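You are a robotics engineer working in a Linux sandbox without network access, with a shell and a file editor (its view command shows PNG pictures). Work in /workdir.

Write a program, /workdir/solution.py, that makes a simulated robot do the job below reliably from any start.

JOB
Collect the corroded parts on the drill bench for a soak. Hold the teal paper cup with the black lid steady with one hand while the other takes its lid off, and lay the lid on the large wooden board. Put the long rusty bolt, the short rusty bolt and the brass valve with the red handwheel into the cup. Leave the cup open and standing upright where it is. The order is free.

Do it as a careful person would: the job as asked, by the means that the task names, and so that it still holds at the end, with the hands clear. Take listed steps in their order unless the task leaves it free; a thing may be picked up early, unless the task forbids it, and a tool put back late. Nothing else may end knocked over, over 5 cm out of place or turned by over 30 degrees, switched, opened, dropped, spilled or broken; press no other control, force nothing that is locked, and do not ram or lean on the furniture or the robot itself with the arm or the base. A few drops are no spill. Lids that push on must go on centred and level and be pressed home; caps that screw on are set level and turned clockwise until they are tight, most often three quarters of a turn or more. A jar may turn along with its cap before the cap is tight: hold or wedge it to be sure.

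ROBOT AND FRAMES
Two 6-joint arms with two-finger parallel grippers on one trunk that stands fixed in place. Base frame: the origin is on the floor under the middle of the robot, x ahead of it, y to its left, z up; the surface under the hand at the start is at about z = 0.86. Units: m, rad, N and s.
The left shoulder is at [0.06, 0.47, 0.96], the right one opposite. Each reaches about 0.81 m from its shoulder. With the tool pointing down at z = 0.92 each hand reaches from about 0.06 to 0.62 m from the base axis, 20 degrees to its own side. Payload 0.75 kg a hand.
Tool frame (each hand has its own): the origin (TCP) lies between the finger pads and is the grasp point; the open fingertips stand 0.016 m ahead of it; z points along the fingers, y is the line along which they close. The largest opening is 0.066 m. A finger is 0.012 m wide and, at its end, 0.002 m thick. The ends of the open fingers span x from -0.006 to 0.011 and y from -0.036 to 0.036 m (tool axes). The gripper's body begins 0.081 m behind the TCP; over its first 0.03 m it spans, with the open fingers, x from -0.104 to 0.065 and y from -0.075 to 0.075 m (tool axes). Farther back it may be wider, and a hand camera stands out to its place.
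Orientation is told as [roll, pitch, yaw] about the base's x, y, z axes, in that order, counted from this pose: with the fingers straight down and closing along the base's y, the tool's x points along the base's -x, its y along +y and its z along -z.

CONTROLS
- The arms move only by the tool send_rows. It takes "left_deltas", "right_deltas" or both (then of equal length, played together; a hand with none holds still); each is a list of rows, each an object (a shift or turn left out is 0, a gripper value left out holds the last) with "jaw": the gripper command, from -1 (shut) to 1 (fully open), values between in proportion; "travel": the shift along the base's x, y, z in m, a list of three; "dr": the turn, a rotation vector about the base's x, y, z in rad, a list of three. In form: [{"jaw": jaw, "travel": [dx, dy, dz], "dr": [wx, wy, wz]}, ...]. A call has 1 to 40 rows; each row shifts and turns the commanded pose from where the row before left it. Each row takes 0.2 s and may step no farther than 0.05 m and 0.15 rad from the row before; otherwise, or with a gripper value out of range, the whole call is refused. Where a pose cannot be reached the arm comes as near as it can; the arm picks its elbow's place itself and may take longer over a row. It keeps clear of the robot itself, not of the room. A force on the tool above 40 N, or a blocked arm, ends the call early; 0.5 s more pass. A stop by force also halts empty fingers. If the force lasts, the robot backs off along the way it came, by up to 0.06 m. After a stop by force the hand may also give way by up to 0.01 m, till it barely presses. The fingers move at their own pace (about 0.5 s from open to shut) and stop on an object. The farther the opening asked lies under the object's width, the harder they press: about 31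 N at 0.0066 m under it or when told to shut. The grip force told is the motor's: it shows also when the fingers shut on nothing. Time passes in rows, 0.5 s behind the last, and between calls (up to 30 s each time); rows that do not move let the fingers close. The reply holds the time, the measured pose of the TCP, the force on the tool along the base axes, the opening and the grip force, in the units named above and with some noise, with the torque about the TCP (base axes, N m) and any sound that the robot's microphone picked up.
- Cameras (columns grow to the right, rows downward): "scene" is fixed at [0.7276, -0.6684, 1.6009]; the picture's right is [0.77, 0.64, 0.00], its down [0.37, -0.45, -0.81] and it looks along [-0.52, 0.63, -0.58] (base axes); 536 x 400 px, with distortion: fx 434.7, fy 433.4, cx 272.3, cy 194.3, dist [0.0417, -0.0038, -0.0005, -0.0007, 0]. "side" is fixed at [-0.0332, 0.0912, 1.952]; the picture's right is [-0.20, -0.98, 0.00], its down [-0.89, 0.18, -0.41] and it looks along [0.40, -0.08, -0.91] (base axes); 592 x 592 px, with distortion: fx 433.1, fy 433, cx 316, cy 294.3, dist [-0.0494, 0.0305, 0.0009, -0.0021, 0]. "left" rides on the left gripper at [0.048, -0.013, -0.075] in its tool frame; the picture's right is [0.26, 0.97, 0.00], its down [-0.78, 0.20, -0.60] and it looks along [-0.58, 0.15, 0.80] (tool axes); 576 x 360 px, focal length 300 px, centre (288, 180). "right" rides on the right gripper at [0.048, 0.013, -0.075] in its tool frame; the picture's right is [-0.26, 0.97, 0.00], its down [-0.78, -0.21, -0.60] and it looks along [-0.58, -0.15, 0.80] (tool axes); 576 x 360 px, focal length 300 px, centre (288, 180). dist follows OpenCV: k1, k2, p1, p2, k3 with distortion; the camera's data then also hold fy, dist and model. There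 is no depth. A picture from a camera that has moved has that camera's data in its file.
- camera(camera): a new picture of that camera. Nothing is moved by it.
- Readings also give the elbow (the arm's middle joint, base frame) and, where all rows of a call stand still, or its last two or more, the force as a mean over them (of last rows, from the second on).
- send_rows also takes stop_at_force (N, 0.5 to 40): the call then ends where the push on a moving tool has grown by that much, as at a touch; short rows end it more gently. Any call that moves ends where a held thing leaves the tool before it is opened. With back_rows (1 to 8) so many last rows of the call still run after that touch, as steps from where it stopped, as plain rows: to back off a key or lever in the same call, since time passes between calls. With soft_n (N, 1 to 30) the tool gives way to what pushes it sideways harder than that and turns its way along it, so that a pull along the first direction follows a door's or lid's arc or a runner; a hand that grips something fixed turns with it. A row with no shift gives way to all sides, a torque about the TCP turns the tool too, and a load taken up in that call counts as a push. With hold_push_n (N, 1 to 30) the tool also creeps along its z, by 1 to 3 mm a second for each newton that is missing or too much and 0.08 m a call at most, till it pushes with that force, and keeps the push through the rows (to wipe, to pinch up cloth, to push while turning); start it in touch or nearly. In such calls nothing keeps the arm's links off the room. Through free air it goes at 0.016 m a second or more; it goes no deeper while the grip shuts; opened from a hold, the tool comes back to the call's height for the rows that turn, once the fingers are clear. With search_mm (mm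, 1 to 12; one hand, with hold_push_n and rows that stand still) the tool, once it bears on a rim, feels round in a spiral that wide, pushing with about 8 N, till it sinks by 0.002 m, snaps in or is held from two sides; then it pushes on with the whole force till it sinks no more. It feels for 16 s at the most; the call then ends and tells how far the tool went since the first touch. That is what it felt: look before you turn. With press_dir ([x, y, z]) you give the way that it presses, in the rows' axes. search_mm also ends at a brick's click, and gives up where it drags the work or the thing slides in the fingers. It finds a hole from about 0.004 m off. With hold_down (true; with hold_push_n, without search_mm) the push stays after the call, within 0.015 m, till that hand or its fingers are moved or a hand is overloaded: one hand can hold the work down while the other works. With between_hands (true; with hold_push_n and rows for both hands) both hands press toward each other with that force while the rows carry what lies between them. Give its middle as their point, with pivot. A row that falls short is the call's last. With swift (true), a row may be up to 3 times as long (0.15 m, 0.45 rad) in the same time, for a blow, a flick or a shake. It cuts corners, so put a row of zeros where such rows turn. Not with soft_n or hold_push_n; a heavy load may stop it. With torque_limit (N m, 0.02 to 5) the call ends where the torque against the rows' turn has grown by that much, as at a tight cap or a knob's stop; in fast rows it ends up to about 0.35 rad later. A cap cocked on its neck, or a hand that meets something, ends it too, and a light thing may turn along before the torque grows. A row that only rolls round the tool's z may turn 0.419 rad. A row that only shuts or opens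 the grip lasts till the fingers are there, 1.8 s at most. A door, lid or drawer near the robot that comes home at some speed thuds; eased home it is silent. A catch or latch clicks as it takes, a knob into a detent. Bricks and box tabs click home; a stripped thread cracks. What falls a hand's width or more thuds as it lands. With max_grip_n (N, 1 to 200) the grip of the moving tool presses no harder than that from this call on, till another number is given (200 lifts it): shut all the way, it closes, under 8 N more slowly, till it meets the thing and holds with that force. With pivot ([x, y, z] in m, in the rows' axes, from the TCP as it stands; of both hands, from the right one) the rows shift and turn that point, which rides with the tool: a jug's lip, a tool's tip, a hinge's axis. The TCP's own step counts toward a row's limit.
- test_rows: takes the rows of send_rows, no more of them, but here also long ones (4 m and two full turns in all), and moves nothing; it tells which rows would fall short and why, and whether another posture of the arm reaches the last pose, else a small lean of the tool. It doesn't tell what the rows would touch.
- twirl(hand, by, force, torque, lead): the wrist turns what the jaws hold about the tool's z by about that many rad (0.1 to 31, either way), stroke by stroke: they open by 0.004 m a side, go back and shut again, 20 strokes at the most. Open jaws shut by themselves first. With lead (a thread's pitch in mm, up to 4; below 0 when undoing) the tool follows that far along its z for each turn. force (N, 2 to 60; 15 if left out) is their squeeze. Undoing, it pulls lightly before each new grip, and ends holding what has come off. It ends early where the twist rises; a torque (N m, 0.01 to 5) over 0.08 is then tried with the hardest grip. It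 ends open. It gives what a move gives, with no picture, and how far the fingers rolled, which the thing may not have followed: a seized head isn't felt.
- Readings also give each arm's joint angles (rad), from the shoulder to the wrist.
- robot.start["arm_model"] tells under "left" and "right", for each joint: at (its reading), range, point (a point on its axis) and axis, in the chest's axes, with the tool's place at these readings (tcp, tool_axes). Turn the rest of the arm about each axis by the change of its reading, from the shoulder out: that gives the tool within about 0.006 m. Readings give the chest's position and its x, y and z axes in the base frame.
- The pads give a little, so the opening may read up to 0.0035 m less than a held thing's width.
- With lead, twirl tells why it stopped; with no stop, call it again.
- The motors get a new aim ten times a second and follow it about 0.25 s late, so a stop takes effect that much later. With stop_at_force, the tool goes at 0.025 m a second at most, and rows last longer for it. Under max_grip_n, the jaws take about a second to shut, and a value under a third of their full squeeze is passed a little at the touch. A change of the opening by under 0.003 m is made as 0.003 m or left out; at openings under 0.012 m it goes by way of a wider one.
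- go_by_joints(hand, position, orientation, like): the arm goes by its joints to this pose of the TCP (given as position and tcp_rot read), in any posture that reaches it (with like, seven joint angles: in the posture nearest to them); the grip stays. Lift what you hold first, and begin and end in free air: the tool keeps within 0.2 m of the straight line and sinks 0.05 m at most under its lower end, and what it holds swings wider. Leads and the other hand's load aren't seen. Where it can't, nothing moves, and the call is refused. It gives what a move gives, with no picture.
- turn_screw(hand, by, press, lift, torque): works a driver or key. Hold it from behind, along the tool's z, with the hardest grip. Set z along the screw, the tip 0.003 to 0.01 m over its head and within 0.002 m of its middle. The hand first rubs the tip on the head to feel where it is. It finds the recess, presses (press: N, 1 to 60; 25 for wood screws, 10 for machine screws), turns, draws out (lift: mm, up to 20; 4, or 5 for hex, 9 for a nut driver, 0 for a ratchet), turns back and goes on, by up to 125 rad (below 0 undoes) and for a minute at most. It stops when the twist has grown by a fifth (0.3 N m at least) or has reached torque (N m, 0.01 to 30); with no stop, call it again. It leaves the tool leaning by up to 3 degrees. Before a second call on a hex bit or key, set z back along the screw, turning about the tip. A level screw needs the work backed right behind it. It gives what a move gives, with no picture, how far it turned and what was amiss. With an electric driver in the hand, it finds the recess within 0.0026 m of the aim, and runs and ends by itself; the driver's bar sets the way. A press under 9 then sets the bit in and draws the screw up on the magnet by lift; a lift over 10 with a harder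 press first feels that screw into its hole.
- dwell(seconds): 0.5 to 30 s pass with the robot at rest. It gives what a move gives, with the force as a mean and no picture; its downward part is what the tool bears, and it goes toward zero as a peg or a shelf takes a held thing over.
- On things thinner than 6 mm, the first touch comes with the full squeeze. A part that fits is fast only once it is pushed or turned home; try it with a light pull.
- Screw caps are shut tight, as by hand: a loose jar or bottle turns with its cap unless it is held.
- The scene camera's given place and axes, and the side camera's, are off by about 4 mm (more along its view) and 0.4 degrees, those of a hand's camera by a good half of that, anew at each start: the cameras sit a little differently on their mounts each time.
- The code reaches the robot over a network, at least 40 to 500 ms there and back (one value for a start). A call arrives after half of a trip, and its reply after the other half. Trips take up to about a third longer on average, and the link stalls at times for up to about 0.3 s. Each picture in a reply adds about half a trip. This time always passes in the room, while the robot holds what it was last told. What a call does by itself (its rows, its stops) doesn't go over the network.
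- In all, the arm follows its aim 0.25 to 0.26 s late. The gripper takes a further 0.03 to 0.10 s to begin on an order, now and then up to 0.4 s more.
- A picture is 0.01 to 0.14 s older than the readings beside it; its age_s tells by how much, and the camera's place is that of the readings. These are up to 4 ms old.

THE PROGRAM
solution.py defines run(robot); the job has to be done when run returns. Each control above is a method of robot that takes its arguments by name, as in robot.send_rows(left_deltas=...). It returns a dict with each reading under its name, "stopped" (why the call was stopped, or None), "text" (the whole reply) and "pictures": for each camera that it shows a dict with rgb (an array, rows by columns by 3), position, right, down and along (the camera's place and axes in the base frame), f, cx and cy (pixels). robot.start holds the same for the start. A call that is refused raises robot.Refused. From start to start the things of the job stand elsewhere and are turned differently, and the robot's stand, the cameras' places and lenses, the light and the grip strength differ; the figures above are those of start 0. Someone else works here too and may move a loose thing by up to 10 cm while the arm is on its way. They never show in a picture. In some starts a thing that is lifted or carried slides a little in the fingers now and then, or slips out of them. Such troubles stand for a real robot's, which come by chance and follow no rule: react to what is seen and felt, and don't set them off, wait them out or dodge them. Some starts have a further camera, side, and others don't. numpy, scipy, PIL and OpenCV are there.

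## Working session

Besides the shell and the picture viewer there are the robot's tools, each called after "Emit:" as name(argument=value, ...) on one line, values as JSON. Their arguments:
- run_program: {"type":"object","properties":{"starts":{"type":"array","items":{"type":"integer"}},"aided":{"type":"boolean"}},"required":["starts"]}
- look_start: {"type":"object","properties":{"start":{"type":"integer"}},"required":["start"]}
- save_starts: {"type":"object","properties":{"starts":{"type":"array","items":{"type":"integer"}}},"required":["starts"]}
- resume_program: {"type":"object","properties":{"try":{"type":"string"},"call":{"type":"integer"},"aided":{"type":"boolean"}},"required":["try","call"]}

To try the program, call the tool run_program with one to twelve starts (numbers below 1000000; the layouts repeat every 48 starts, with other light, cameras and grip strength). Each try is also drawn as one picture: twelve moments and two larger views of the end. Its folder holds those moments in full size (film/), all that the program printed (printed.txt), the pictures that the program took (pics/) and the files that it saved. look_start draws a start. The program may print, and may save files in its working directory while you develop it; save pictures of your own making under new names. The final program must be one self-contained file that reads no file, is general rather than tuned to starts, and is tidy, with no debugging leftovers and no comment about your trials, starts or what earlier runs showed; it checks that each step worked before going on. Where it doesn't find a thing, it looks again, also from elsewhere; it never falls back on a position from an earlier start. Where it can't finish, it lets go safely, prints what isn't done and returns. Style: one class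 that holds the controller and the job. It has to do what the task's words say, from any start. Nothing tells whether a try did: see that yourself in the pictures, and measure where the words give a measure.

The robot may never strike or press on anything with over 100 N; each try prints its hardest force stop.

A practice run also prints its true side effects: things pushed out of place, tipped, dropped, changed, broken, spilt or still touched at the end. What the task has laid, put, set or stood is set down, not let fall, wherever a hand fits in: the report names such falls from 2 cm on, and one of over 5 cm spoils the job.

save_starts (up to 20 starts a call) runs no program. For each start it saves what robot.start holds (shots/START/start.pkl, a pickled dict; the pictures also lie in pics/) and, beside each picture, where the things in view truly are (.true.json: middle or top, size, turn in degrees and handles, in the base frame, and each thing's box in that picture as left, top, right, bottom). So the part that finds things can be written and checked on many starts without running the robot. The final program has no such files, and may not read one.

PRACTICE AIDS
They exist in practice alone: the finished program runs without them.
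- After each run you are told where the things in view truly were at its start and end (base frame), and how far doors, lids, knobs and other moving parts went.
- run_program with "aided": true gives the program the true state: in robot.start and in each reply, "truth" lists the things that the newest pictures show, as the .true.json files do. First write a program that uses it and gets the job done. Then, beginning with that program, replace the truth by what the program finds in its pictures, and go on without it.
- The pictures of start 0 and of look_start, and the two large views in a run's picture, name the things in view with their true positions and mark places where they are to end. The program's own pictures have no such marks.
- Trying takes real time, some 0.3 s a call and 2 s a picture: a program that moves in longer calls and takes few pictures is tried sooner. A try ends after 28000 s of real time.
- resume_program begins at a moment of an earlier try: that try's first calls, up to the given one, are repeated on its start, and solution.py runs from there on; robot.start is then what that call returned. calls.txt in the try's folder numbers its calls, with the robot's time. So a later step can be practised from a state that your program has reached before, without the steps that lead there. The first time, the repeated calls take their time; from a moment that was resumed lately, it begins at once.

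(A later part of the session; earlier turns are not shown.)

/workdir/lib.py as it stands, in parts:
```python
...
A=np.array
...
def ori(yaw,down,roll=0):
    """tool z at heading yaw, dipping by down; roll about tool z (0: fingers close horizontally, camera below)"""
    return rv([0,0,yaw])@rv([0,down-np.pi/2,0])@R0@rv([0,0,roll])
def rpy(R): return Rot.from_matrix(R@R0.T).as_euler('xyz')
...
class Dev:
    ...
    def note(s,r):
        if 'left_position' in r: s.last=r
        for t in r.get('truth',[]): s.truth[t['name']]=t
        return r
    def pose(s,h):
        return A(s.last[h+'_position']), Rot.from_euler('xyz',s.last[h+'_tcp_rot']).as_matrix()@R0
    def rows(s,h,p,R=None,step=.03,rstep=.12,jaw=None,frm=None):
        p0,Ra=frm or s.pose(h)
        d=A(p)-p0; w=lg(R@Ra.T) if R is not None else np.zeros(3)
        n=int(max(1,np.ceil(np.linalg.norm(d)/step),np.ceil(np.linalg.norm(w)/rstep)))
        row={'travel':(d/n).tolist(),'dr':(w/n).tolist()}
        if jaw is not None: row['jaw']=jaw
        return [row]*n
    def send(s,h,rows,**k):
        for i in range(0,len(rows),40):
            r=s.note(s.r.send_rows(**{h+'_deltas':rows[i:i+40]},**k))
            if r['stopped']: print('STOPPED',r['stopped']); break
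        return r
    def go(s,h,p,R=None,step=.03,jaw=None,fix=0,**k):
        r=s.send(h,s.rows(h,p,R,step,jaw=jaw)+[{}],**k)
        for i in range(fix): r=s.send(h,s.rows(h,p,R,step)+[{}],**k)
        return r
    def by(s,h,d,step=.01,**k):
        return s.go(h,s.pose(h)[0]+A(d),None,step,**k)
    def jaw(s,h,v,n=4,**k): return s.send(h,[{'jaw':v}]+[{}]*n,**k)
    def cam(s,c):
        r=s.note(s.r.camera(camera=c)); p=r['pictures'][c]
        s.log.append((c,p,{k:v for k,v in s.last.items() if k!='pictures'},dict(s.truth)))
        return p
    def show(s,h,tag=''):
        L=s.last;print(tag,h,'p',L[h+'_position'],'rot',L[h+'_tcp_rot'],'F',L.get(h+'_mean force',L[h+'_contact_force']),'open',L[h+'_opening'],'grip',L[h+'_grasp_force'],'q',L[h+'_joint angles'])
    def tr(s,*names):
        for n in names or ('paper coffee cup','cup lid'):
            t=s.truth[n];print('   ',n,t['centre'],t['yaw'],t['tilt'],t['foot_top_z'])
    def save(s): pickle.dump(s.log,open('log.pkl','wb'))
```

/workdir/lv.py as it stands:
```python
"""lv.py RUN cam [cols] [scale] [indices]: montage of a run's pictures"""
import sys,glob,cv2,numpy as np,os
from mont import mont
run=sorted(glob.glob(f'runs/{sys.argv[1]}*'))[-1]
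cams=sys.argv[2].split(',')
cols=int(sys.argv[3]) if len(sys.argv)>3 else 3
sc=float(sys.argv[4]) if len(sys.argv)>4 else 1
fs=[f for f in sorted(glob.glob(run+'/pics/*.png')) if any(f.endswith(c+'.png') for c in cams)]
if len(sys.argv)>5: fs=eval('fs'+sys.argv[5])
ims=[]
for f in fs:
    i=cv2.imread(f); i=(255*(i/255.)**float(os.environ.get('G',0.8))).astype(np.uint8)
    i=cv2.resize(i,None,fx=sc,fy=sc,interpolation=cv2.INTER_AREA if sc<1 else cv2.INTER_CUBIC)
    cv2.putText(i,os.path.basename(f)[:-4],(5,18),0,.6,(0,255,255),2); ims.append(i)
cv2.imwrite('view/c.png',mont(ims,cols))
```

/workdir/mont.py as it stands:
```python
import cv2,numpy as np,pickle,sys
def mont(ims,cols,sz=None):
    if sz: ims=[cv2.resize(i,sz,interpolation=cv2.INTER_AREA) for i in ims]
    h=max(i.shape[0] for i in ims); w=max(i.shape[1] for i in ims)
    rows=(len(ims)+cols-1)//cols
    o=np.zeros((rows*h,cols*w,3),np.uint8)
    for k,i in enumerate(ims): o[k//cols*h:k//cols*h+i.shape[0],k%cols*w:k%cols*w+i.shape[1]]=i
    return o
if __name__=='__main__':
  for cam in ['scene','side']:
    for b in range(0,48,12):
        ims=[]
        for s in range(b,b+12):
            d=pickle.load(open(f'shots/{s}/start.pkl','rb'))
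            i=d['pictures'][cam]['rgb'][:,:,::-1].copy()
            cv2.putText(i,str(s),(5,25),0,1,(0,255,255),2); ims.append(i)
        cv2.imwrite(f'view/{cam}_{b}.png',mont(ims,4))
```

View /workdir/view/c.png

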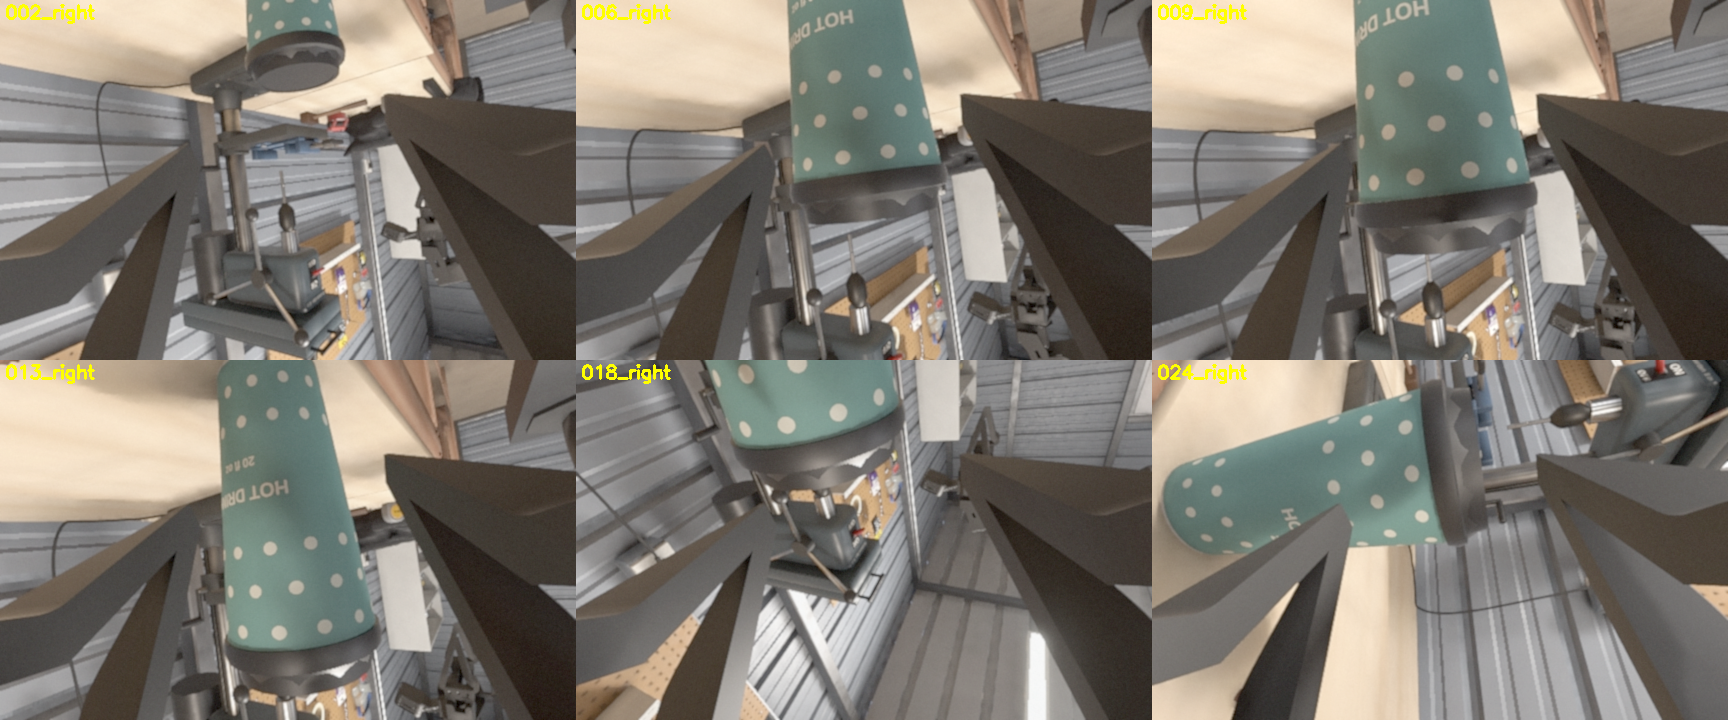

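```bash
cd /workdir; python3 - <<'E'
import cv2,numpy as np
from mont import mont
r='runs/005_start2/pics/'
import os; print(sorted(os.listdir(r))[::2])
def crop(f,c,sz,k,g=.55,rot=None):
    i=cv2.imread(r+f); i=cv2.getRectSubPix(i,sz,c); i=(255*(i/255.)**g).astype(np.uint8)
    i=cv2.resize(i,None,fx=k,fy=k,interpolation=cv2.INTER_CUBIC)
    return cv2.rotate(i,rot) if rot is not None else i
a=crop('009_right.png',(295,200),(220,130),4,rot=cv2.ROTATE_180)
b=crop('024_right.png',(295,100),(130,220),4,rot=cv2.ROTATE_90_COUNTERCLOCKWISE)
c=crop('025_scene.png',(320,240),(220,130),4)
d=crop('026_side.png',(320,320),(220,130),4)
cv2.imwrite('view/c.png',mont([a,b,c,d],2))
E
```

```text
['000_left.json', '000_right.json', '000_scene.json', '000_side.json', '002_right.json', '006_right.json', '009_right.json', '013_right.json', '014_scene.json', '015_side.json', '018_right.json', '019_scene.json', '020_side.json', '024_right.json', '025_scene.json', '026_side.json']
```

View /workdir/view/c.png

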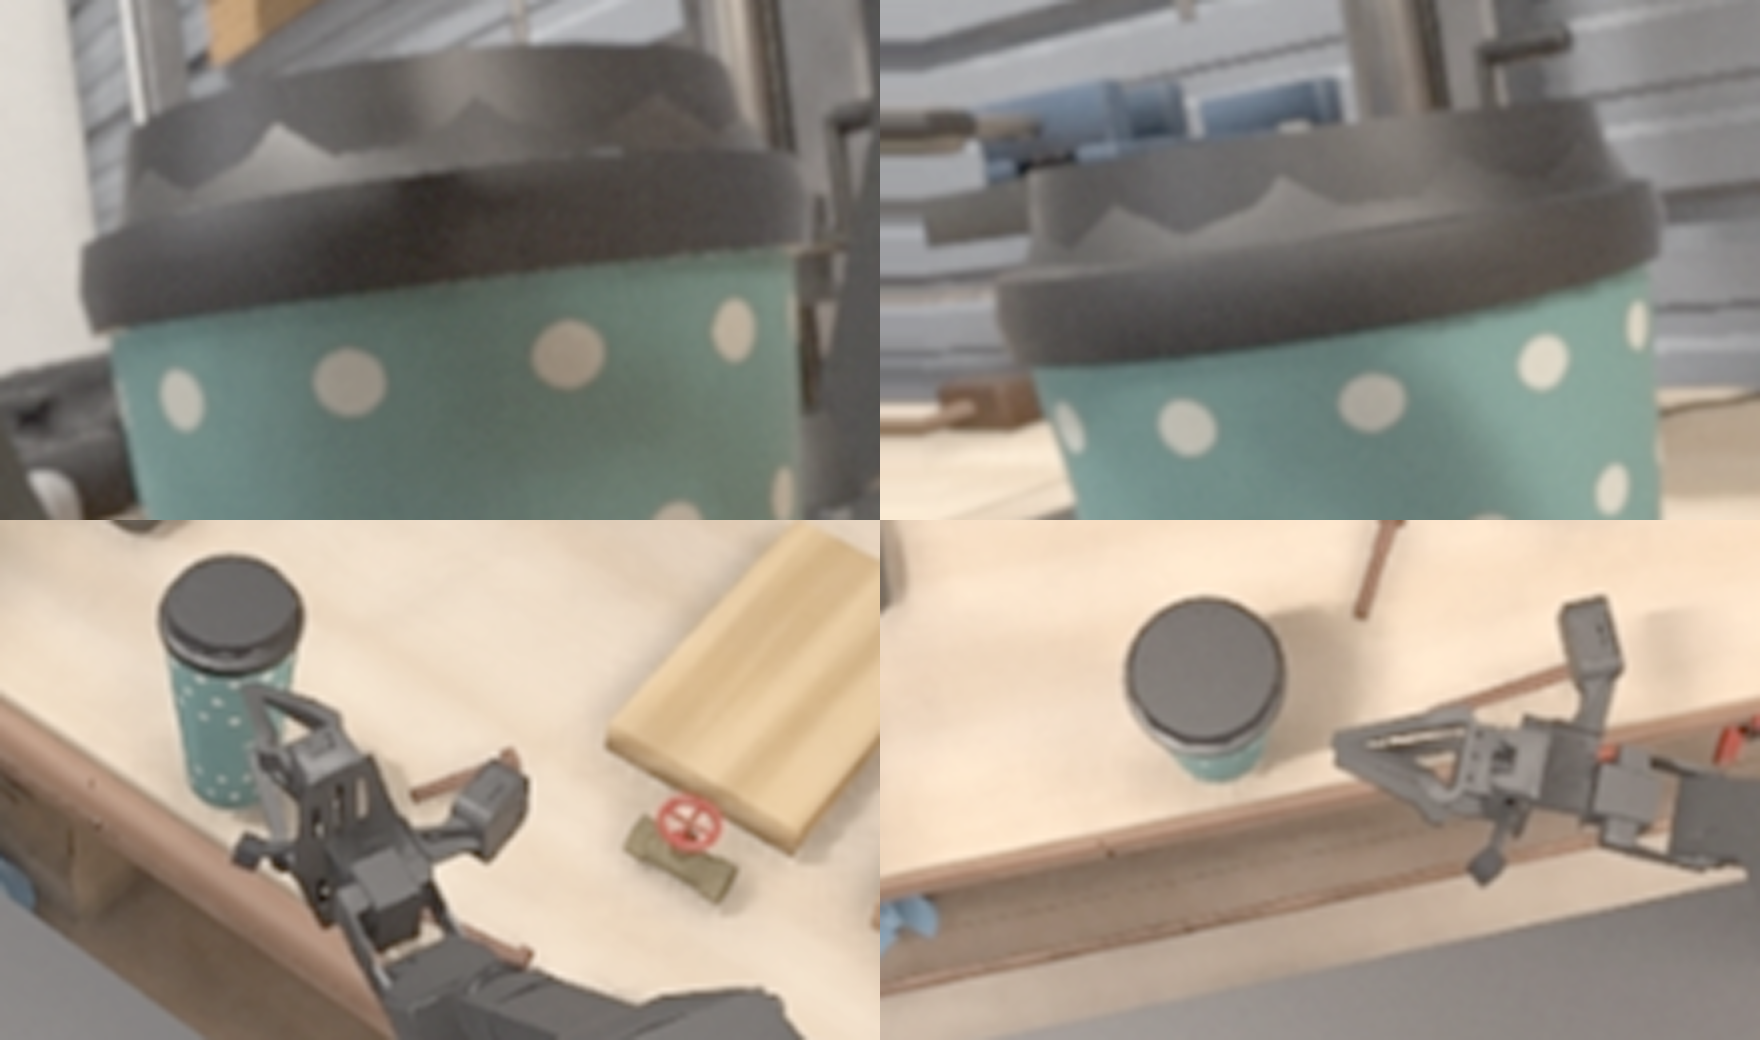

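```bash
cd /workdir; cat > solution.py <<'E'
import sys; sys.path.insert(0,'/workdir')
from lib import *
def run(robot):
    d=Dev(robot)
    c=A(d.truth['cup lid']['centre'])
    yaw=np.arctan2(c[1]+.47,c[0]-.06); u=A([np.cos(yaw),np.sin(yaw),0])
    R=ori(yaw,0,np.pi/2)
    d.go('right',c-u*.2+[0,0,.1],ori(yaw,.5,np.pi/2),jaw=-1)
    d.go('right',c-u*.08+[0,0,0.0],R,fix=2); d.show('right'); d.cam('right')
    for i in range(16):
        d.send('right',[{'travel':(u*.002).tolist()},{}]); d.show('right'); d.tr()
        if i%4==3: d.cam('right')
    d.by('right',-u*.05); d.tr()
    d.save()
E
```

```text
(no output)
```

Emit:
run_program(starts=[2], aided=true)

```text
start 2: the program ran to its end; ended at 27 s after 26 calls; force stops 0; side effects: none; picture: runs/006_start2/film.png
truly, at the start (base frame, m): paper coffee cup middle [0.338, 0.06, 0.941], turned 4.0 degrees; long rusty bolt middle [0.328, -0.134, 0.868], turned 96.0 degrees; short rusty bolt middle [0.433, -0.069, 0.868], turned 150.0 degrees; tarnished brass valve middle [0.464, -0.221, 0.888], turned -88.0 degrees; drill vise screw middle [0.453, 0.355, 1.07], turned to -0.0 degrees (shut 0.0, open 2520.0); drill vise jaw middle [0.53, 0.355, 1.069], slid to -0.0 (shut 0.0, open 0.028); drill press switch middle [0.52, 0.355, 1.331], turned to -0.0 degrees (shut 0.0, open 50.0); drill press chuck middle [0.585, 0.355, 1.212], turned to 0.0 degrees (shut 0.0, open 360.0); drill press table middle [0.59, 0.355, 1.041], slid to 0.06 (shut 0.0, open 0.08); drill press quill middle [0.585, 0.355, 1.303], slid to -0.0 (shut 0.0, open 0.07); pine block middle [0.55, -0.37, 0.875], turned 0.0 degrees; drill press feed lever middle [0.62, 0.269, 1.33], turned to -0.0 degrees (shut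 0.0, open 160.0); cup lid middle [0.338, 0.06, 1.032], turned 4.0 degrees
truly, at the end (base frame, m): paper coffee cup middle [0.338, 0.06, 0.941], turned 4.0 degrees; long rusty bolt middle [0.328, -0.134, 0.868], turned 96.0 degrees; short rusty bolt middle [0.433, -0.069, 0.868], turned 150.0 degrees; tarnished brass valve middle [0.464, -0.221, 0.888], turned -88.0 degrees; cup lid middle [0.338, 0.06, 1.032], turned 4.0 degrees; drill vise screw middle [0.453, 0.355, 1.07], turned to -0.0 degrees (shut 0.0, open 2520.0); drill vise jaw middle [0.53, 0.355, 1.069], slid to -0.0 (shut 0.0, open 0.028); drill press switch middle [0.52, 0.355, 1.331], turned to -0.0 degrees (shut 0.0, open 50.0); drill press chuck middle [0.585, 0.355, 1.212], turned to 0.0 degrees (shut 0.0, open 360.0); drill press table middle [0.59, 0.355, 1.041], slid to 0.06 (shut 0.0, open 0.08); drill press quill middle [0.585, 0.355, 1.303], slid to -0.0 (shut 0.0, open 0.07); spring clamp middle [0.296, -0.205, 0.711], turned 0.0 degrees; spring clamp handle middle [0.33, -0.205, 0.712], turned to -0.2 degrees (shut -28.0, open 14.0); drill press feed lever middle [0.62, 0.269, 1.33], turned to -0.0 degrees (shut 0.0, open 160.0); spring clamp middle [0.296, -0.33, 0.711], turned 0.0 degrees
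truly, parts that move: drill vise screw turns from 0 (shut) to 2520 (open) degrees: -0 at the start, -0 to -0 on the way, -0 at the end; drill vise jaw slides from 0 (shut) to 28 (open) mm: -0 at the start, -0 to -0 on the way, -0 at the end; drill press switch turns from 0 (shut) to 50 (open) degrees: -0 at the start, -0 to -0 on the way, -0 at the end; drill press chuck turns from 0 (shut) to 360 (open) degrees: 0 at the start, 0 to 0 on the way, 0 at the end; drill press table slides from 0 (shut) to 80 (open) mm: 60 at the start, 60 to 60 on the way, 60 at the end; drill press quill slides from 0 (shut) to 70 (open) mm: -0 at the start, -0 to -0 on the way, -0 at the end; drill press feed lever turns from 0 (shut) to 160 (open) degrees: -0 at the start, -0 to -0 on the way, -0 at the end; spring clamp handle turns from -28 (shut) to 14 (open) degrees: -0.2 at the start, -0.2 to -0.2 on the way, -0.2 at the end
0.0685, 1.0946] rot [1.215, 0.0, -0.485] F [-6.2, -10.1, -2.2] open 0.0 grip 24.4 q [1.089, -0.25, 0.0, 2.166, -0.269, 0.01, 1.841]
    paper coffee cup [0.338, 0.06, 0.941] 4.0 0 [0.86, 1.022]
    cup lid [0.338, 0.06, 1.032] 4.0 0 [1.024, 1.04]
 right p [0.2712, -0.0668, 1.0946] rot [1.217, 0.0, -0.485] F [-4.0, -10.2, -2.7] open 0.0 grip 23.8 q [1.089, -0.244, 0.0, 2.159, -0.267, 0.01, 1.838]
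    paper coffee cup [0.338, 0.06, 0.941] 4.0 0 [0.86, 1.022]
    cup lid [0.338, 0.06, 1.032] 4.0 0 [1.024, 1.04]
 right p [0.2719, -0.0652, 1.0951] rot [1.217, 0.0, -0.485] F [-5.2, -10.8, -3.0] open 0.0 grip 24.1 q [1.089, -0.239, 0.0, 2.154, -0.267, 0.01, 1.838]
    paper coffee cup [0.338, 0.06, 0.941] 4.0 0 [0.86, 1.022]
    cup lid [0.338, 0.06, 1.032] 4.0 0 [1.024, 1.04]
 right p [0.2726, -0.0644, 1.0937] rot [1.215, 0.0, -0.485] F [-5.6, -11.8, -1.0] open 0.0 grip 24.5 q [1.089, -0.232, 0.0, 2.15, -0.272, 0.009, 1.843]
    paper coffee cup [0.338, 0.06, 0.941] 4.0 0 [0.86, 1.022]
    cup lid [0.338, 0.06, 1.032] 4.0 0 [1.024, 1.04]
 right p [0.2734, -0.0627, 1.0939] rot [1.215, 0.0, -0.485] F [-4.5, -11.4, -2.6] open 0.0 grip 24.0 q [1.089, -0.227, 0.0, 2.145, -0.269, 0.009, 1.841]
    paper coffee cup [0.338, 0.06, 0.941] 4.0 0 [0.86, 1.022]
    cup lid [0.338, 0.06, 1.032] 4.0 0 [1.024, 1.04]
 right p [0.2748, -0.0604, 1.0954] rot [1.218, 0.0, -0.486] F [-4.8, -11.6, -4.2] open 0.0 grip 24.5 q [1.089, -0.22, 0.0, 2.136, -0.269, 0.009, 1.838]
    paper coffee cup [0.338, 0.06, 0.941] 4.0 0 [0.86, 1.022]
    cup lid [0.338, 0.06, 1.032] 4.0 0 [1.024, 1.04]
 right p [0.2759, -0.0579, 1.0962] rot [1.22, 0.0, -0.485] F [-5.1, -11.5, -4.3] open 0.0 grip 23.9 q [1.089, -0.211, 0.0, 2.126, -0.269, 0.009, 1.84]
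    paper coffee cup [0.338, 0.06, 0.941] 4.0 0 [0.86, 1.022]
    cup lid [0.338, 0.06, 1.032] 4.0 0 [1.024, 1.04]
 right p [0.2763, -0.0567, 1.0943] rot [1.215, 0.0, -0.485] F [-5.1, -10.5, -2.8] open 0.0 grip 24.9 q [1.089, -0.206, 0.0, 2.124, -0.272, 0.009, 1.843]
    paper coffee cup [0.338, 0.06, 0.941] 4.0 0 [0.86, 1.022]
    cup lid [0.338, 0.06, 1.032] 4.0 0 [1.024, 1.04]
 right p [0.2778, -0.0545, 1.0942] rot [1.216, 0.0, -0.486] F [-5.2, -11.0, -1.7] open 0.0 grip 24.1 q [1.089, -0.197, 0.0, 2.115, -0.272, 0.009, 1.843]
    paper coffee cup [0.338, 0.06, 0.941] 4.0 0 [0.86, 1.022]
    cup lid [0.338, 0.06, 1.032] 4.0 0 [1.024, 1.04]
    paper coffee cup [0.338, 0.06, 0.941] 4.0 0 [0.86, 1.022]
    cup lid [0.338, 0.06, 1.032] 4.0 0 [1.024, 1.04]
```

```bash
cd /workdir; cut -c1-110 runs/006*/printed.txt;  G=0.6 python3 lv.py 006 right 3 1 '[1:]'
```

```text
 right p [0.2621, -0.0814, 1.0997] rot [1.222, -0.004, -0.482] F [-2.0, -1.5, 5.5] open 0.0 grip 24.4 q [1.094
 right p [0.2638, -0.0802, 1.0968] rot [1.218, -0.002, -0.485] F [-4.6, -4.3, 2.8] open 0.0 grip 24.4 q [1.091
    paper coffee cup [0.338, 0.06, 0.941] 4.0 0 [0.86, 1.022]
    cup lid [0.338, 0.06, 1.032] 4.0 0 [1.024, 1.04]
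 right p [0.2646, -0.0789, 1.0945] rot [1.216, 0.0, -0.484] F [-5.2, -9.8, -1.3] open 0.0 grip 24.5 q [1.091, 
    paper coffee cup [0.338, 0.06, 0.941] 4.0 0 [0.86, 1.022]
    cup lid [0.338, 0.06, 1.032] 4.0 0 [1.024, 1.04]
 right p [0.2656, -0.0773, 1.0952] rot [1.218, -0.002, -0.484] F [-4.9, -10.7, -2.6] open 0.0 grip 23.9 q [1.0
    paper coffee cup [0.338, 0.06, 0.941] 4.0 0 [0.86, 1.022]
    cup lid [0.338, 0.06, 1.032] 4.0 0 [1.024, 1.04]
 right p [0.2665, -0.0755, 1.0947] rot [1.217, 0.0, -0.485] F [-5.4, -11.0, -3.1] open 0.0 grip 23.9 q [1.091,
    paper coffee cup [0.338, 0.06, 0.941] 4.0 0 [0.86, 1.022]
    cup lid [0.338, 0.06, 1.032] 4.0 0 [1.024, 1.04]
 right p [0.2672, -0.0745, 1.0951] rot [1.219, 0.0, -0.485] F [-5.4, -11.2, -2.5] open 0.0 grip 24.3 q [1.091,
    paper coffee cup [0.338, 0.06, 0.941] 4.0 0 [0.86, 1.022]
    cup lid [0.338, 0.06, 1.032] 4.0 0 [1.024, 1.04]
 right p [0.2683, -0.072, 1.0942] rot [1.215, 0.0, -0.485] F [-5.4, -10.2, -1.8] open 0.0 grip 24.5 q [1.089, 
    paper coffee cup [0.338, 0.06, 0.941] 4.0 0 [0.86, 1.022]
    cup lid [0.338, 0.06, 1.032] 4.0 0 [1.024, 1.04]
 right p [0.2696, -0.07, 1.0944] rot [1.215, 0.0, -0.485] F [-5.4, -10.9, -3.1] open 0.0 grip 23.9 q [1.089, -
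    paper coffee cup [0.338, 0.06, 0.941] 4.0 0 [0.86, 1.022]
    cup lid [0.338, 0.06, 1.032] 4.0 0 [1.024, 1.04]
 right p [0.2704, -0.0685, 1.0946] rot [1.215, 0.0, -0.485] F [-6.2, -10.1, -2.2] open 0.0 grip 24.4 q [1.089,
    paper coffee cup [0.338, 0.06, 0.941] 4.0 0 [0.86, 1.022]
    cup lid [0.338, 0.06, 1.032] 4.0 0 [1.024, 1.04]
 right p [0.2712, -0.0668, 1.0946] rot [1.217, 0.0, -0.485] F [-4.0, -10.2, -2.7] open 0.0 grip 23.8 q [1.089,
    paper coffee cup [0.338, 0.06, 0.941] 4.0 0 [0.86, 1.022]
    cup lid [0.338, 0.06, 1.032] 4.0 0 [1.024, 1.04]
 right p [0.2719, -0.0652, 1.0951] rot [1.217, 0.0, -0.485] F [-5.2, -10.8, -3.0] open 0.0 grip 24.1 q [1.089,
    paper coffee cup [0.338, 0.06, 0.941] 4.0 0 [0.86, 1.022]
    cup lid [0.338, 0.06, 1.032] 4.0 0 [1.024, 1.04]
 right p [0.2726, -0.0644, 1.0937] rot [1.215, 0.0, -0.485] F [-5.6, -11.8, -1.0] open 0.0 grip 24.5 q [1.089,
    paper coffee cup [0.338, 0.06, 0.941] 4.0 0 [0.86, 1.022]
    cup lid [0.338, 0.06, 1.032] 4.0 0 [1.024, 1.04]
 right p [0.2734, -0.0627, 1.0939] rot [1.215, 0.0, -0.485] F [-4.5, -11.4, -2.6] open 0.0 grip 24.0 q [1.089,
    paper coffee cup [0.338, 0.06, 0.941] 4.0 0 [0.86, 1.022]
    cup lid [0.338, 0.06, 1.032] 4.0 0 [1.024, 1.04]
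 right p [0.2748, -0.0604, 1.0954] rot [1.218, 0.0, -0.486] F [-4.8, -11.6, -4.2] open 0.0 grip 24.5 q [1.089,
    paper coffee cup [0.338, 0.06, 0.941] 4.0 0 [0.86, 1.022]
    cup lid [0.338, 0.06, 1.032] 4.0 0 [1.024, 1.04]
 right p [0.2759, -0.0579, 1.0962] rot [1.22, 0.0, -0.485] F [-5.1, -11.5, -4.3] open 0.0 grip 23.9 q [1.089, 
    paper coffee cup [0.338, 0.06, 0.941] 4.0 0 [0.86, 1.022]
    cup lid [0.338, 0.06, 1.032] 4.0 0 [1.024, 1.04]
 right p [0.2763, -0.0567, 1.0943] rot [1.215, 0.0, -0.485] F [-5.1, -10.5, -2.8] open 0.0 grip 24.9 q [1.089,
    paper coffee cup [0.338, 0.06, 0.941] 4.0 0 [0.86, 1.022]
    cup lid [0.338, 0.06, 1.032] 4.0 0 [1.024, 1.04]
 right p [0.2778, -0.0545, 1.0942] rot [1.216, 0.0, -0.486] F [-5.2, -11.0, -1.7] open 0.0 grip 24.1 q [1.089,
    paper coffee cup [0.338, 0.06, 0.941] 4.0 0 [0.86, 1.022]
    cup lid [0.338, 0.06, 1.032] 4.0 0 [1.024, 1.04]
    paper coffee cup [0.338, 0.06, 0.941] 4.0 0 [0.86, 1.022]
    cup lid [0.338, 0.06, 1.032] 4.0 0 [1.024, 1.04]
```

View /workdir/view/c.png

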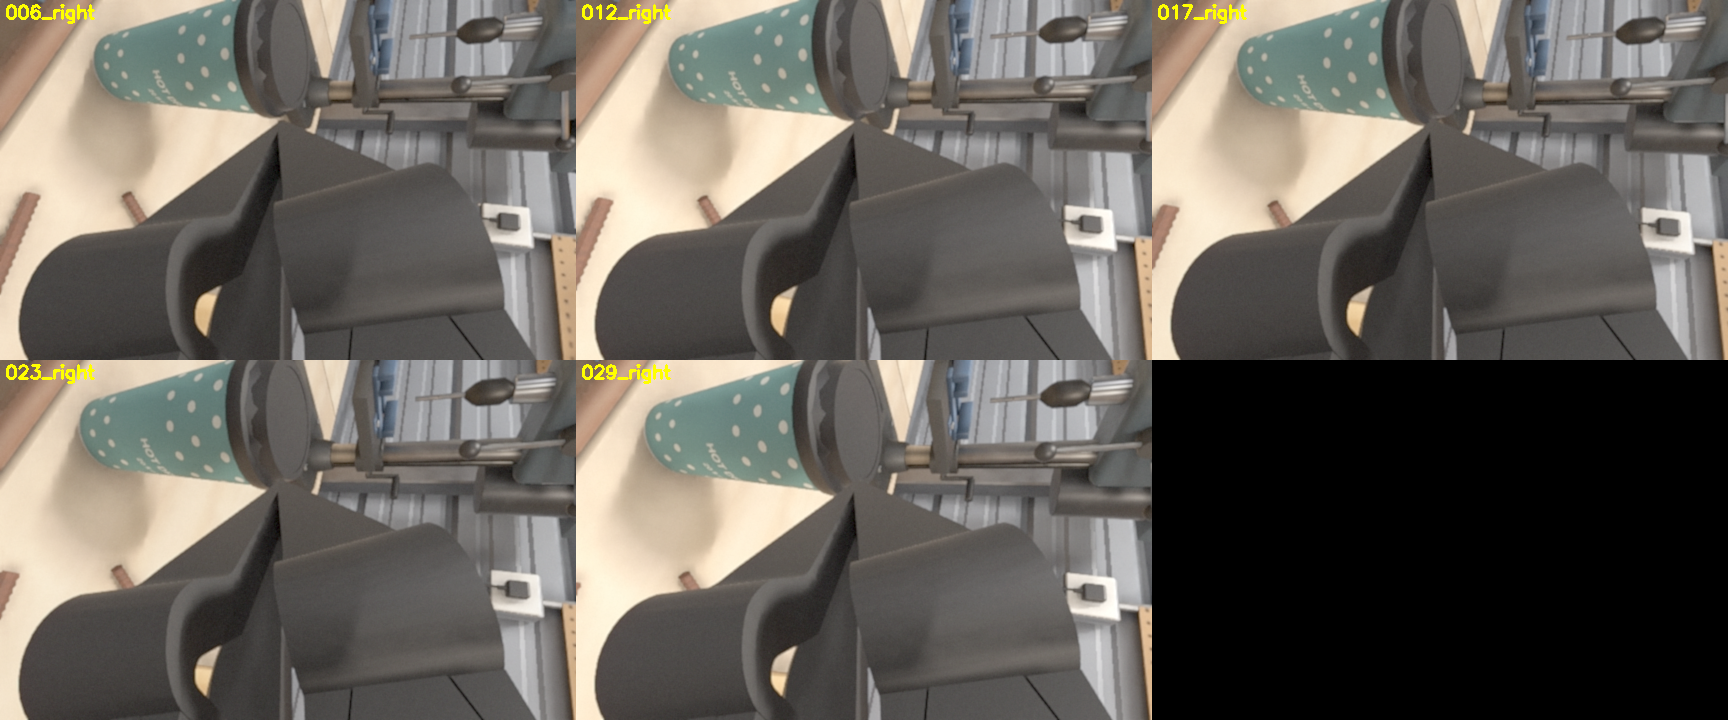

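```bash
cd /workdir; cat >> lib.py <<'E'

SIDE={'left':1,'right':-1}
LO=A([-3.054,-1.815,0.035,-3.054,-1.8326,-3.054]); HI=A([3.054,1.2217,3.1067,3.054,2.199,3.054])
def Rz(a): c,s=np.cos(a),np.sin(a); return A([[c,-s,0],[s,c,0],[0,0,1]])
def Ry(a): c,s=np.cos(a),np.sin(a); return A([[c,0,s],[0,1,0],[-s,0,c]])
def shoulder(h): return A([.06,.47*SIDE[h],.96])
def q6(h,q7):
    m=-SIDE[h]; return A([m*q7[0],q7[1],q7[3],m*q7[4],q7[5],m*q7[6]])
def q7(h,q):
    m=-SIDE[h]; return [float(x) for x in (m*q[0],q[1],0.,q[2],m*q[3],q[4],m*q[5])]
def FK(h,q):
    Ra=Rz(q[0])@Ry(q[1]); Rb=Ra@Ry(q[2]); R=Rb@Rz(q[3])@Ry(q[4])@Rz(q[5])
    return shoulder(h)+Ra@[.05955,0,.3]+Rb@[0,0,.3]+R@[0,0,.1998],R
def IKs(h,p,R):
    w=A(p)-R[:,2]*.1998-shoulder(h); r=np.hypot(w[0],w[1]); D=np.linalg.norm(w)
    a=np.hypot(.05955,.3); off=np.arctan2(.05955,.3)
    c=(D*D-a*a-.09)/(2*a*.3)
    if abs(c)>1: return []
    b=np.arccos(c); q1=np.arctan2(w[1],w[0])
    q2=np.arctan2(r,w[2])-np.arctan2(.3*np.sin(b),a+.3*np.cos(b))-off; q3=b+off
    M=(Rz(q1)@Ry(q2+q3)).T@R; out=[]
    for s in (1,-1):
        q=A([q1,q2,q3,np.arctan2(s*M[1,2],s*M[0,2]),s*np.arccos(np.clip(M[2,2],-1,1)),np.arctan2(s*M[2,1],-s*M[2,0])])
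        if np.all(q>LO) and np.all(q<HI): out.append(q)
    return out
def IK(h,p,R,near):
    S=IKs(h,p,R)
    return min(S,key=lambda q:np.abs(q-near).sum()) if S else None
def _q(s,h): return q6(h,s.last[h+'_joint angles'])
def _jgo(s,h,p,R,near=None):
    q=IK(h,p,R,s.q(h) if near is None else A(near))
    r=s.note(s.r.go_by_joints(hand=h,position=list(map(float,p)),orientation=rpy(R).tolist(),like=q7(h,q)))
    if r['stopped']: s.p('STOPPED',r['stopped'])
    return r
def _p(s,*a):
    with open('log.txt','a') as f: print(*a,file=f)
def _show(s,h,tag=''):
    L=s.last;p,R=s.pose(h)
    s.p(tag,h[0],p,'z',R[:,2].round(2),'F',np.round(L.get(h+'_mean force',L[h+'_contact_force']),0),'op',L[h+'_opening'],L[h+'_grasp_force'],s.trs())
def _trs(s,names=('paper coffee cup','cup lid')):
    return ' '.join(f"{n[:3]}{(A(s.truth[n]['centre'])*1000).round().astype(int).tolist()}y{s.truth[n]['yaw']:.0f}t{s.truth[n]['tilt']}" for n in names if n in s.truth).replace(', ',',')
def _send(s,h,rows,**k):
    for i in range(0,len(rows),40):
        r=s.note(s.r.send_rows(**{h+'_deltas':rows[i:i+40]},**k))
        extra=[l for l in r['text'].split('\n') if not l.startswith(('left_','right_','time','chest')) and 'joints allow' not in l]
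        if extra: s.p('  NOTE',extra)
        if r['stopped']: s.p('STOPPED',r['stopped']); break
    return r
Dev.q=_q; Dev.jgo=_jgo; Dev.p=_p; Dev.show=_show; Dev.trs=_trs; Dev.send=_send
E
python3 - <<'E'
from lib import *
for h,q,p in [('right',[0.532, 0.201, 0.0, 0.976, -0.003, 1.97, 0.525],[0.3999, -0.2707, 1.1573]),('right',[1.089, -0.197, 0.0, 2.115, -0.272, 0.009, 1.843],[0.2778, -0.0545, 1.0942])]:
    P,R=FK(h,q6(h,q)); print(P-p,rpy(R),IKs(h,P,R))
d=pickle.load(open('shots/1/start.pkl','rb')); h='left'
P,R=FK(h,q6(h,d['left_joint angles'])); print(P-d['left_position'],rpy(R),d['left_tcp_rot'])
E
cat > solution.py <<'E'
import sys; sys.path.insert(0,'/workdir')
from lib import *
def run(robot):
    d=Dev(robot)
    c=A(d.truth['cup lid']['centre'])
    yaw=np.arctan2(c[1]+.47,c[0]-.06); u=A([np.cos(yaw),np.sin(yaw),0])
    R=ori(yaw,0,np.pi/2)
    d.jaw('right',-1)
    d.jgo('right',c-u*.12+[0,0,.02],R); d.show('right')
    d.go('right',c-u*.075+[0,0,0.0],R,fix=2); d.show('right'); d.cam('right')
    for i in range(12):
        d.send('right',[{'travel':(u*.0025).tolist()},{}]); d.show('right')
        if i%4==3: d.cam('right')
    d.by('right',-u*.05); d.show('right')
    d.save()
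E
```

```text
[0.0001 0.0002 0.0001] [-0.0051  0.0033  0.0058] [array([ 0.532,  0.201,  0.976, -0.003,  1.97 ,  0.525])]
[-0.     -0.0001 -0.    ] [ 1.2149 -0.0006 -0.4841] [array([ 1.089, -0.197,  2.115, -0.272,  0.009,  1.843]), array([ 1.089 , -0.197 ,  2.115 ,  2.8696, -0.009 , -1.2986])]
[-0.      0.0001 -0.0005] [0.0079 0.0068 0.    ] [0.007, 0.005, 0.0]
```

Emit:
run_program(starts=[2], aided=true)

```text
start 2: the program ran to its end; ended at 26 s after 22 calls; force stops 0; side effects: none; picture: runs/007_start2/film.png
truly, at the start (base frame, m): paper coffee cup middle [0.338, 0.06, 0.941], turned 4.0 degrees; long rusty bolt middle [0.328, -0.134, 0.868], turned 96.0 degrees; short rusty bolt middle [0.433, -0.069, 0.868], turned 150.0 degrees; tarnished brass valve middle [0.464, -0.221, 0.888], turned -88.0 degrees; drill vise screw middle [0.453, 0.355, 1.07], turned to -0.0 degrees (shut 0.0, open 2520.0); drill vise jaw middle [0.53, 0.355, 1.069], slid to -0.0 (shut 0.0, open 0.028); drill press switch middle [0.52, 0.355, 1.331], turned to -0.0 degrees (shut 0.0, open 50.0); drill press chuck middle [0.585, 0.355, 1.212], turned to 0.0 degrees (shut 0.0, open 360.0); drill press table middle [0.59, 0.355, 1.041], slid to 0.06 (shut 0.0, open 0.08); drill press quill middle [0.585, 0.355, 1.303], slid to -0.0 (shut 0.0, open 0.07); pine block middle [0.55, -0.37, 0.875], turned 0.0 degrees; drill press feed lever middle [0.62, 0.269, 1.33], turned to -0.0 degrees (shut 0.0, open 160.0); cup lid middle [0.338, 0.06, 1.032], turned 4.0 degrees
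truly, at the end (base frame, m): paper coffee cup middle [0.338, 0.06, 0.941], turned 4.0 degrees; long rusty bolt middle [0.328, -0.134, 0.868], turned 96.0 degrees; short rusty bolt middle [0.433, -0.069, 0.868], turned 150.0 degrees; tarnished brass valve middle [0.464, -0.221, 0.888], turned -88.0 degrees; cup lid middle [0.338, 0.06, 1.032], turned 4.0 degrees; drill vise screw middle [0.453, 0.355, 1.07], turned to -0.0 degrees (shut 0.0, open 2520.0); drill vise jaw middle [0.53, 0.355, 1.069], slid to -0.0 (shut 0.0, open 0.028); drill press switch middle [0.52, 0.355, 1.331], turned to -0.0 degrees (shut 0.0, open 50.0); drill press chuck middle [0.585, 0.355, 1.212], turned to 0.0 degrees (shut 0.0, open 360.0); drill press table middle [0.59, 0.355, 1.041], slid to 0.06 (shut 0.0, open 0.08); drill press quill middle [0.585, 0.355, 1.303], slid to -0.0 (shut 0.0, open 0.07); spring clamp middle [0.296, -0.205, 0.711], turned 0.0 degrees; spring clamp handle middle [0.33, -0.205, 0.712], turned to -0.2 degrees (shut -28.0, open 14.0); drill press feed lever middle [0.62, 0.269, 1.33], turned to -0.0 degrees (shut 0.0, open 160.0); oak board middle [0.65, -0.2, 0.875], turned 0.0 degrees; spring clamp middle [0.296, -0.33, 0.711], turned 0.0 degrees
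truly, parts that move: drill vise screw turns from 0 (shut) to 2520 (open) degrees: -0 at the start, -0 to -0 on the way, -0 at the end; drill vise jaw slides from 0 (shut) to 28 (open) mm: -0 at the start, -0 to -0 on the way, -0 at the end; drill press switch turns from 0 (shut) to 50 (open) degrees: -0 at the start, -0 to -0 on the way, -0 at the end; drill press chuck turns from 0 (shut) to 360 (open) degrees: 0 at the start, 0 to 0 on the way, 0 at the end; drill press table slides from 0 (shut) to 80 (open) mm: 60 at the start, 60 to 60 on the way, 60 at the end; drill press quill slides from 0 (shut) to 70 (open) mm: -0 at the start, -0 to -0 on the way, -0 at the end; drill press feed lever turns from 0 (shut) to 160 (open) degrees: -0 at the start, -0 to -0 on the way, -0 at the end; spring clamp handle turns from -28 (shut) to 14 (open) degrees: -0.2 at the start, -0.2 to -0.2 on the way, -0.2 at the end
```

```bash
cd /workdir; cat runs/007*/log.txt;  G=0.6 python3 lv.py 007 right 2 .8 '[1:]'
```

```text
 r [ 0.284  -0.0469  1.0508] z [ 0.47  0.88 -0.01] F [2. 1. 8.] op 0.0 24.3 pap[338,60,941]y4t0 cup[338,60,1032]y4t0
 r [ 0.3027 -0.0049  1.0258] z [ 0.46  0.89 -0.01] F [-4. -2. -8.] op 0.0 24.4 pap[338,60,941]y4t0 cup[338,60,1032]y4t0
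 r [ 0.3038 -0.004   1.0286] z [ 0.46  0.89 -0.01] F [-4. -4. -7.] op 0.0 24.0 pap[338,60,941]y4t0 cup[338,60,1032]y4t0
 r [ 0.3048 -0.0024  1.0319] z [ 0.46  0.89 -0.  ] F [-5. -7. -4.] op 0.0 24.3 pap[338,60,941]y4t0 cup[338,60,1032]y4t0
 r [ 0.3061 -0.0004  1.0354] z [0.46 0.89 0.01] F [-6. -8. -1.] op 0.0 24.2 pap[338,60,941]y4t0 cup[338,60,1032]y4t0
 r [0.3073 0.0019 1.0398] z [0.46 0.89 0.01] F [ -6. -12.   1.] op 0.0 23.7 pap[338,60,941]y4t0 cup[338,60,1032]y4t0
 r [0.308  0.0035 1.0402] z [0.46 0.89 0.01] F [ -7. -11.   1.] op 0.0 24.3 pap[338,60,941]y4t0 cup[338,60,1032]y4t0
 r [0.3095 0.006  1.0401] z [0.46 0.89 0.01] F [ -6. -12.   2.] op 0.0 24.1 pap[338,60,941]y4t0 cup[338,60,1032]y4t0
 r [0.3109 0.0085 1.0396] z [0.46 0.89 0.01] F [ -6. -12.   2.] op 0.0 24.3 pap[338,60,941]y4t0 cup[338,60,1032]y4t0
 r [0.312  0.0109 1.0395] z [0.46 0.89 0.01] F [ -6. -11.   2.] op 0.0 24.5 pap[338,60,941]y4t0 cup[338,60,1032]y4t0
 r [0.3131 0.0124 1.0401] z [0.46 0.89 0.01] F [ -7. -11.   1.] op 0.0 24.3 pap[339,61,941]y4t1 cup[339,62,1032]y4t1
 r [0.3137 0.0139 1.0403] z [0.46 0.89 0.01] F [ -6. -13.   1.] op 0.0 24.1 pap[339,62,942]y4t1 cup[340,63,1033]y4t1
 r [0.3148 0.0161 1.0398] z [0.46 0.89 0.01] F [ -7. -12.   1.] op 0.0 24.6 pap[340,63,942]y4t2 cup[342,66,1033]y4t2
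 r [0.3161 0.0178 1.0393] z [0.46 0.89 0.01] F [ -6. -12.   1.] op 0.0 23.7 pap[340,64,943]y4t3 cup[343,68,1033]y4t3
 r [ 0.2954 -0.0208  1.0278] z [ 0.46  0.89 -0.01] F [ 5. 14. -6.] op 0.0 23.9 pap[338,60,941]y4t0 cup[338,60,1032]y4t0
```

```bash
cd /workdir; cat > vis.py <<'E'
import numpy as np, cv2, pickle, json, glob
from scipy.optimize import least_squares
from scipy.ndimage import map_coordinates
from lib import *
class View:
    def __init__(s,p):
        s.rgb=p['rgb']; s.pos=A(p['position'],float)
        U,_,V=np.linalg.svd(A([p['right'],p['down'],p['along']],float).T); s.R=U@V
        s.K=A([[p['f'],0,p['cx']],[0,p.get('fy',p['f']),p['cy']],[0,0,1.]]); s.dist=A(p.get('dist',np.zeros(5)),float)
        s.h,s.w=s.rgb.shape[:2]
    def px(s,P):
        c=(A(P)-s.pos)@s.R; z=np.maximum(c[...,2],1e-3); x=c[...,0]/z; y=c[...,1]/z
        k1,k2,p1,p2,k3=s.dist; r=np.minimum(x*x+y*y,2.); g=1+r*(k1+r*(k2+r*k3))
        return np.stack([s.K[0,0]*(x*g+2*p1*x*y+p2*(r+2*x*x))+s.K[0,2]-.5,s.K[1,1]*(y*g+p1*(r+2*y*y)+2*p2*x*y)+s.K[1,2]-.5],-1)
    def rays(s,uv):
        n=cv2.undistortPoints(A(uv,float).reshape(-1,1,2)+.5,s.K,s.dist).reshape(-1,2)
        d=np.c_[n,np.ones(len(n))]@s.R.T
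        return d/np.linalg.norm(d,axis=1,keepdims=True)
    def onz(s,uv,z):
        d=s.rays(uv); return s.pos+d*((z-s.pos[2])/d[:,2:3])
    def samp(s,img,uv): return map_coordinates(img,[uv[...,1],uv[...,0]],order=1,mode='nearest')
def load(s):
    d=pickle.load(open(f'/workdir/shots/{s}/start.pkl','rb')); T={}
    for f in glob.glob(f'/workdir/shots/{s}/pics/*.true.json'):
        for t in json.load(open(f))['things']: T[t['name']]=t
    return d,T
def frame(axis):
    e=np.cross([0,1,0],axis); e/=np.linalg.norm(e); return e,np.cross(axis,e)
def cone_pts(foot,axis,eye,r0,r1,H,n=24):
    """silhouette points of the teal wall with outward directions; kind 0 side,1 foot,2 top"""
    e,f=frame(axis); v=eye-foot; k=(r1-r0)/H
    rho=np.hypot(v@e,v@f); a0=np.arctan2(v@f,v@e); c=(r0+k*(v@axis))/max(rho,1e-6)
    if c>=.999: return None
    da=np.arccos(c); t=(np.arange(n)+.5)/n
    a=np.r_[np.full(n,a0-da),np.full(n,a0+da),a0+da*(2*t-1)*.9,a0+da*(2*t-1)*.85]
    h=np.r_[t*H*.94,t*H*.94,np.zeros(n),np.full(n,H)]
    rad=np.outer(np.cos(a),e)+np.outer(np.sin(a),f); tan=np.cross(axis,rad)
    P=foot+rad*(r0+k*h)[:,None]+np.outer(h,axis)
    kind=np.repeat([0,0,1,2],n)
    T=np.where((kind==0)[:,None],axis+k*rad,tan)
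    O=np.where((kind==0)[:,None],rad,np.where((kind==1)[:,None],-1,1)*(axis+k*rad))
    return P,T,O,kind
def normals(v,P,T,O):
    p=v.px(P); t=v.px(P+T*1e-4)-p; o=v.px(P+O*1e-4)-p
    n=np.c_[t[:,1],-t[:,0]]; n/=np.linalg.norm(n,axis=1,keepdims=True)+1e-12
    return p,n*np.sign((n*o).sum(1))[:,None]
E
cat > fitcone.py <<'E'
from vis import *
obs=[]
def edges(v,foot,axis,par,rng):
    o=cone_pts(foot,axis,v.pos,*par)
    if o is None: return None
    p,n=normals(v,*o[:3]); im=v.rgb.astype(np.float32); g=im[...,1]-im[...,0]
    t=np.arange(-rng,rng+.01,.25); pr=v.samp(g,p[:,None]+t[None,:,None]*n[:,None])
    gr=pr[:,:-6]-pr[:,6:]; k=gr.argmax(1); 
    ok=(gr.max(1)>10)&(k>0)&(k<gr.shape[1]-1)&(p[:,0]>3)&(p[:,0]<v.w-3)&(p[:,1]>3)&(p[:,1]<v.h-3)
    return p+t[k+3][:,None]*n,n,ok
res=[]
for s in range(48):
    d,T=load(s); foot=A(T['paper coffee cup']['centre']); foot[2]=.86
    for cam in ['scene']:
        v=View(d['pictures'][cam]); ax=A([0,0,1.]); x=A([0,0,0,.03,.043,.158])
        if np.linalg.norm((v.pos-foot)[:2])<.45: continue
        for rng in (8,4,3):
            q,n,ok=edges(v,foot+x[:3],ax,x[3:],rng)
            dep=(foot-v.pos)/np.linalg.norm(foot-v.pos)
            f=lambda x:np.r_[(((v.px(cone_pts(foot+x[:3],ax,v.pos,*x[3:])[0])-q)*n).sum(1))[ok],x[:3]@dep*1e4]
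            r=least_squares(f,x,loss='soft_l1',f_scale=.3,x_scale=.001); x=r.x
        res.append(x)
res=A(res); print(len(res),np.median(res,0)*1000,res.std(0)*1000)
E
python3 fitcone.py
```

```text
Traceback (most recent call last):
  File "/workdir/fitcone.py", line 21, in <module>
    r=least_squares(f,x,loss='soft_l1',f_scale=.3,x_scale=.001); x=r.x
  File "/workdir/fitcone.py", line 20, in <lambda>
    f=lambda x:np.r_[(((v.px(cone_pts(foot+x[:3],ax,v.pos,*x[3:])[0])-q)*n).sum(1))[ok],x[:3]@dep*1e4]
                             ~~~~~~~~~~~~~~~~~~~~~~~~~~~~~~~~~~~~^^^
TypeError: 'NoneType' object is not subscriptable
```

```bash
cd /workdir; sed -i 's/    if c>=.999: return None/    c=min(c,.999)/' vis.py; sed -i 's/x\[:3\]@dep\*1e4\]/x[:3]@dep*1e4,x[:3]*30,(x[3:]-[.03,.043,.158])*30]/' fitcone.py; python3 fitcone.py
```

```text
45 [  0.501   -0.0457  -0.4378  30.6208  44.5926 154.2801] [5.8322 5.4288 4.4158 0.9982 0.8907 5.7995]/workdir/vis.py:34: RuntimeWarning: invalid value encountered in arccos
  da=np.arccos(c); t=(np.arange(n)+.5)/n
```

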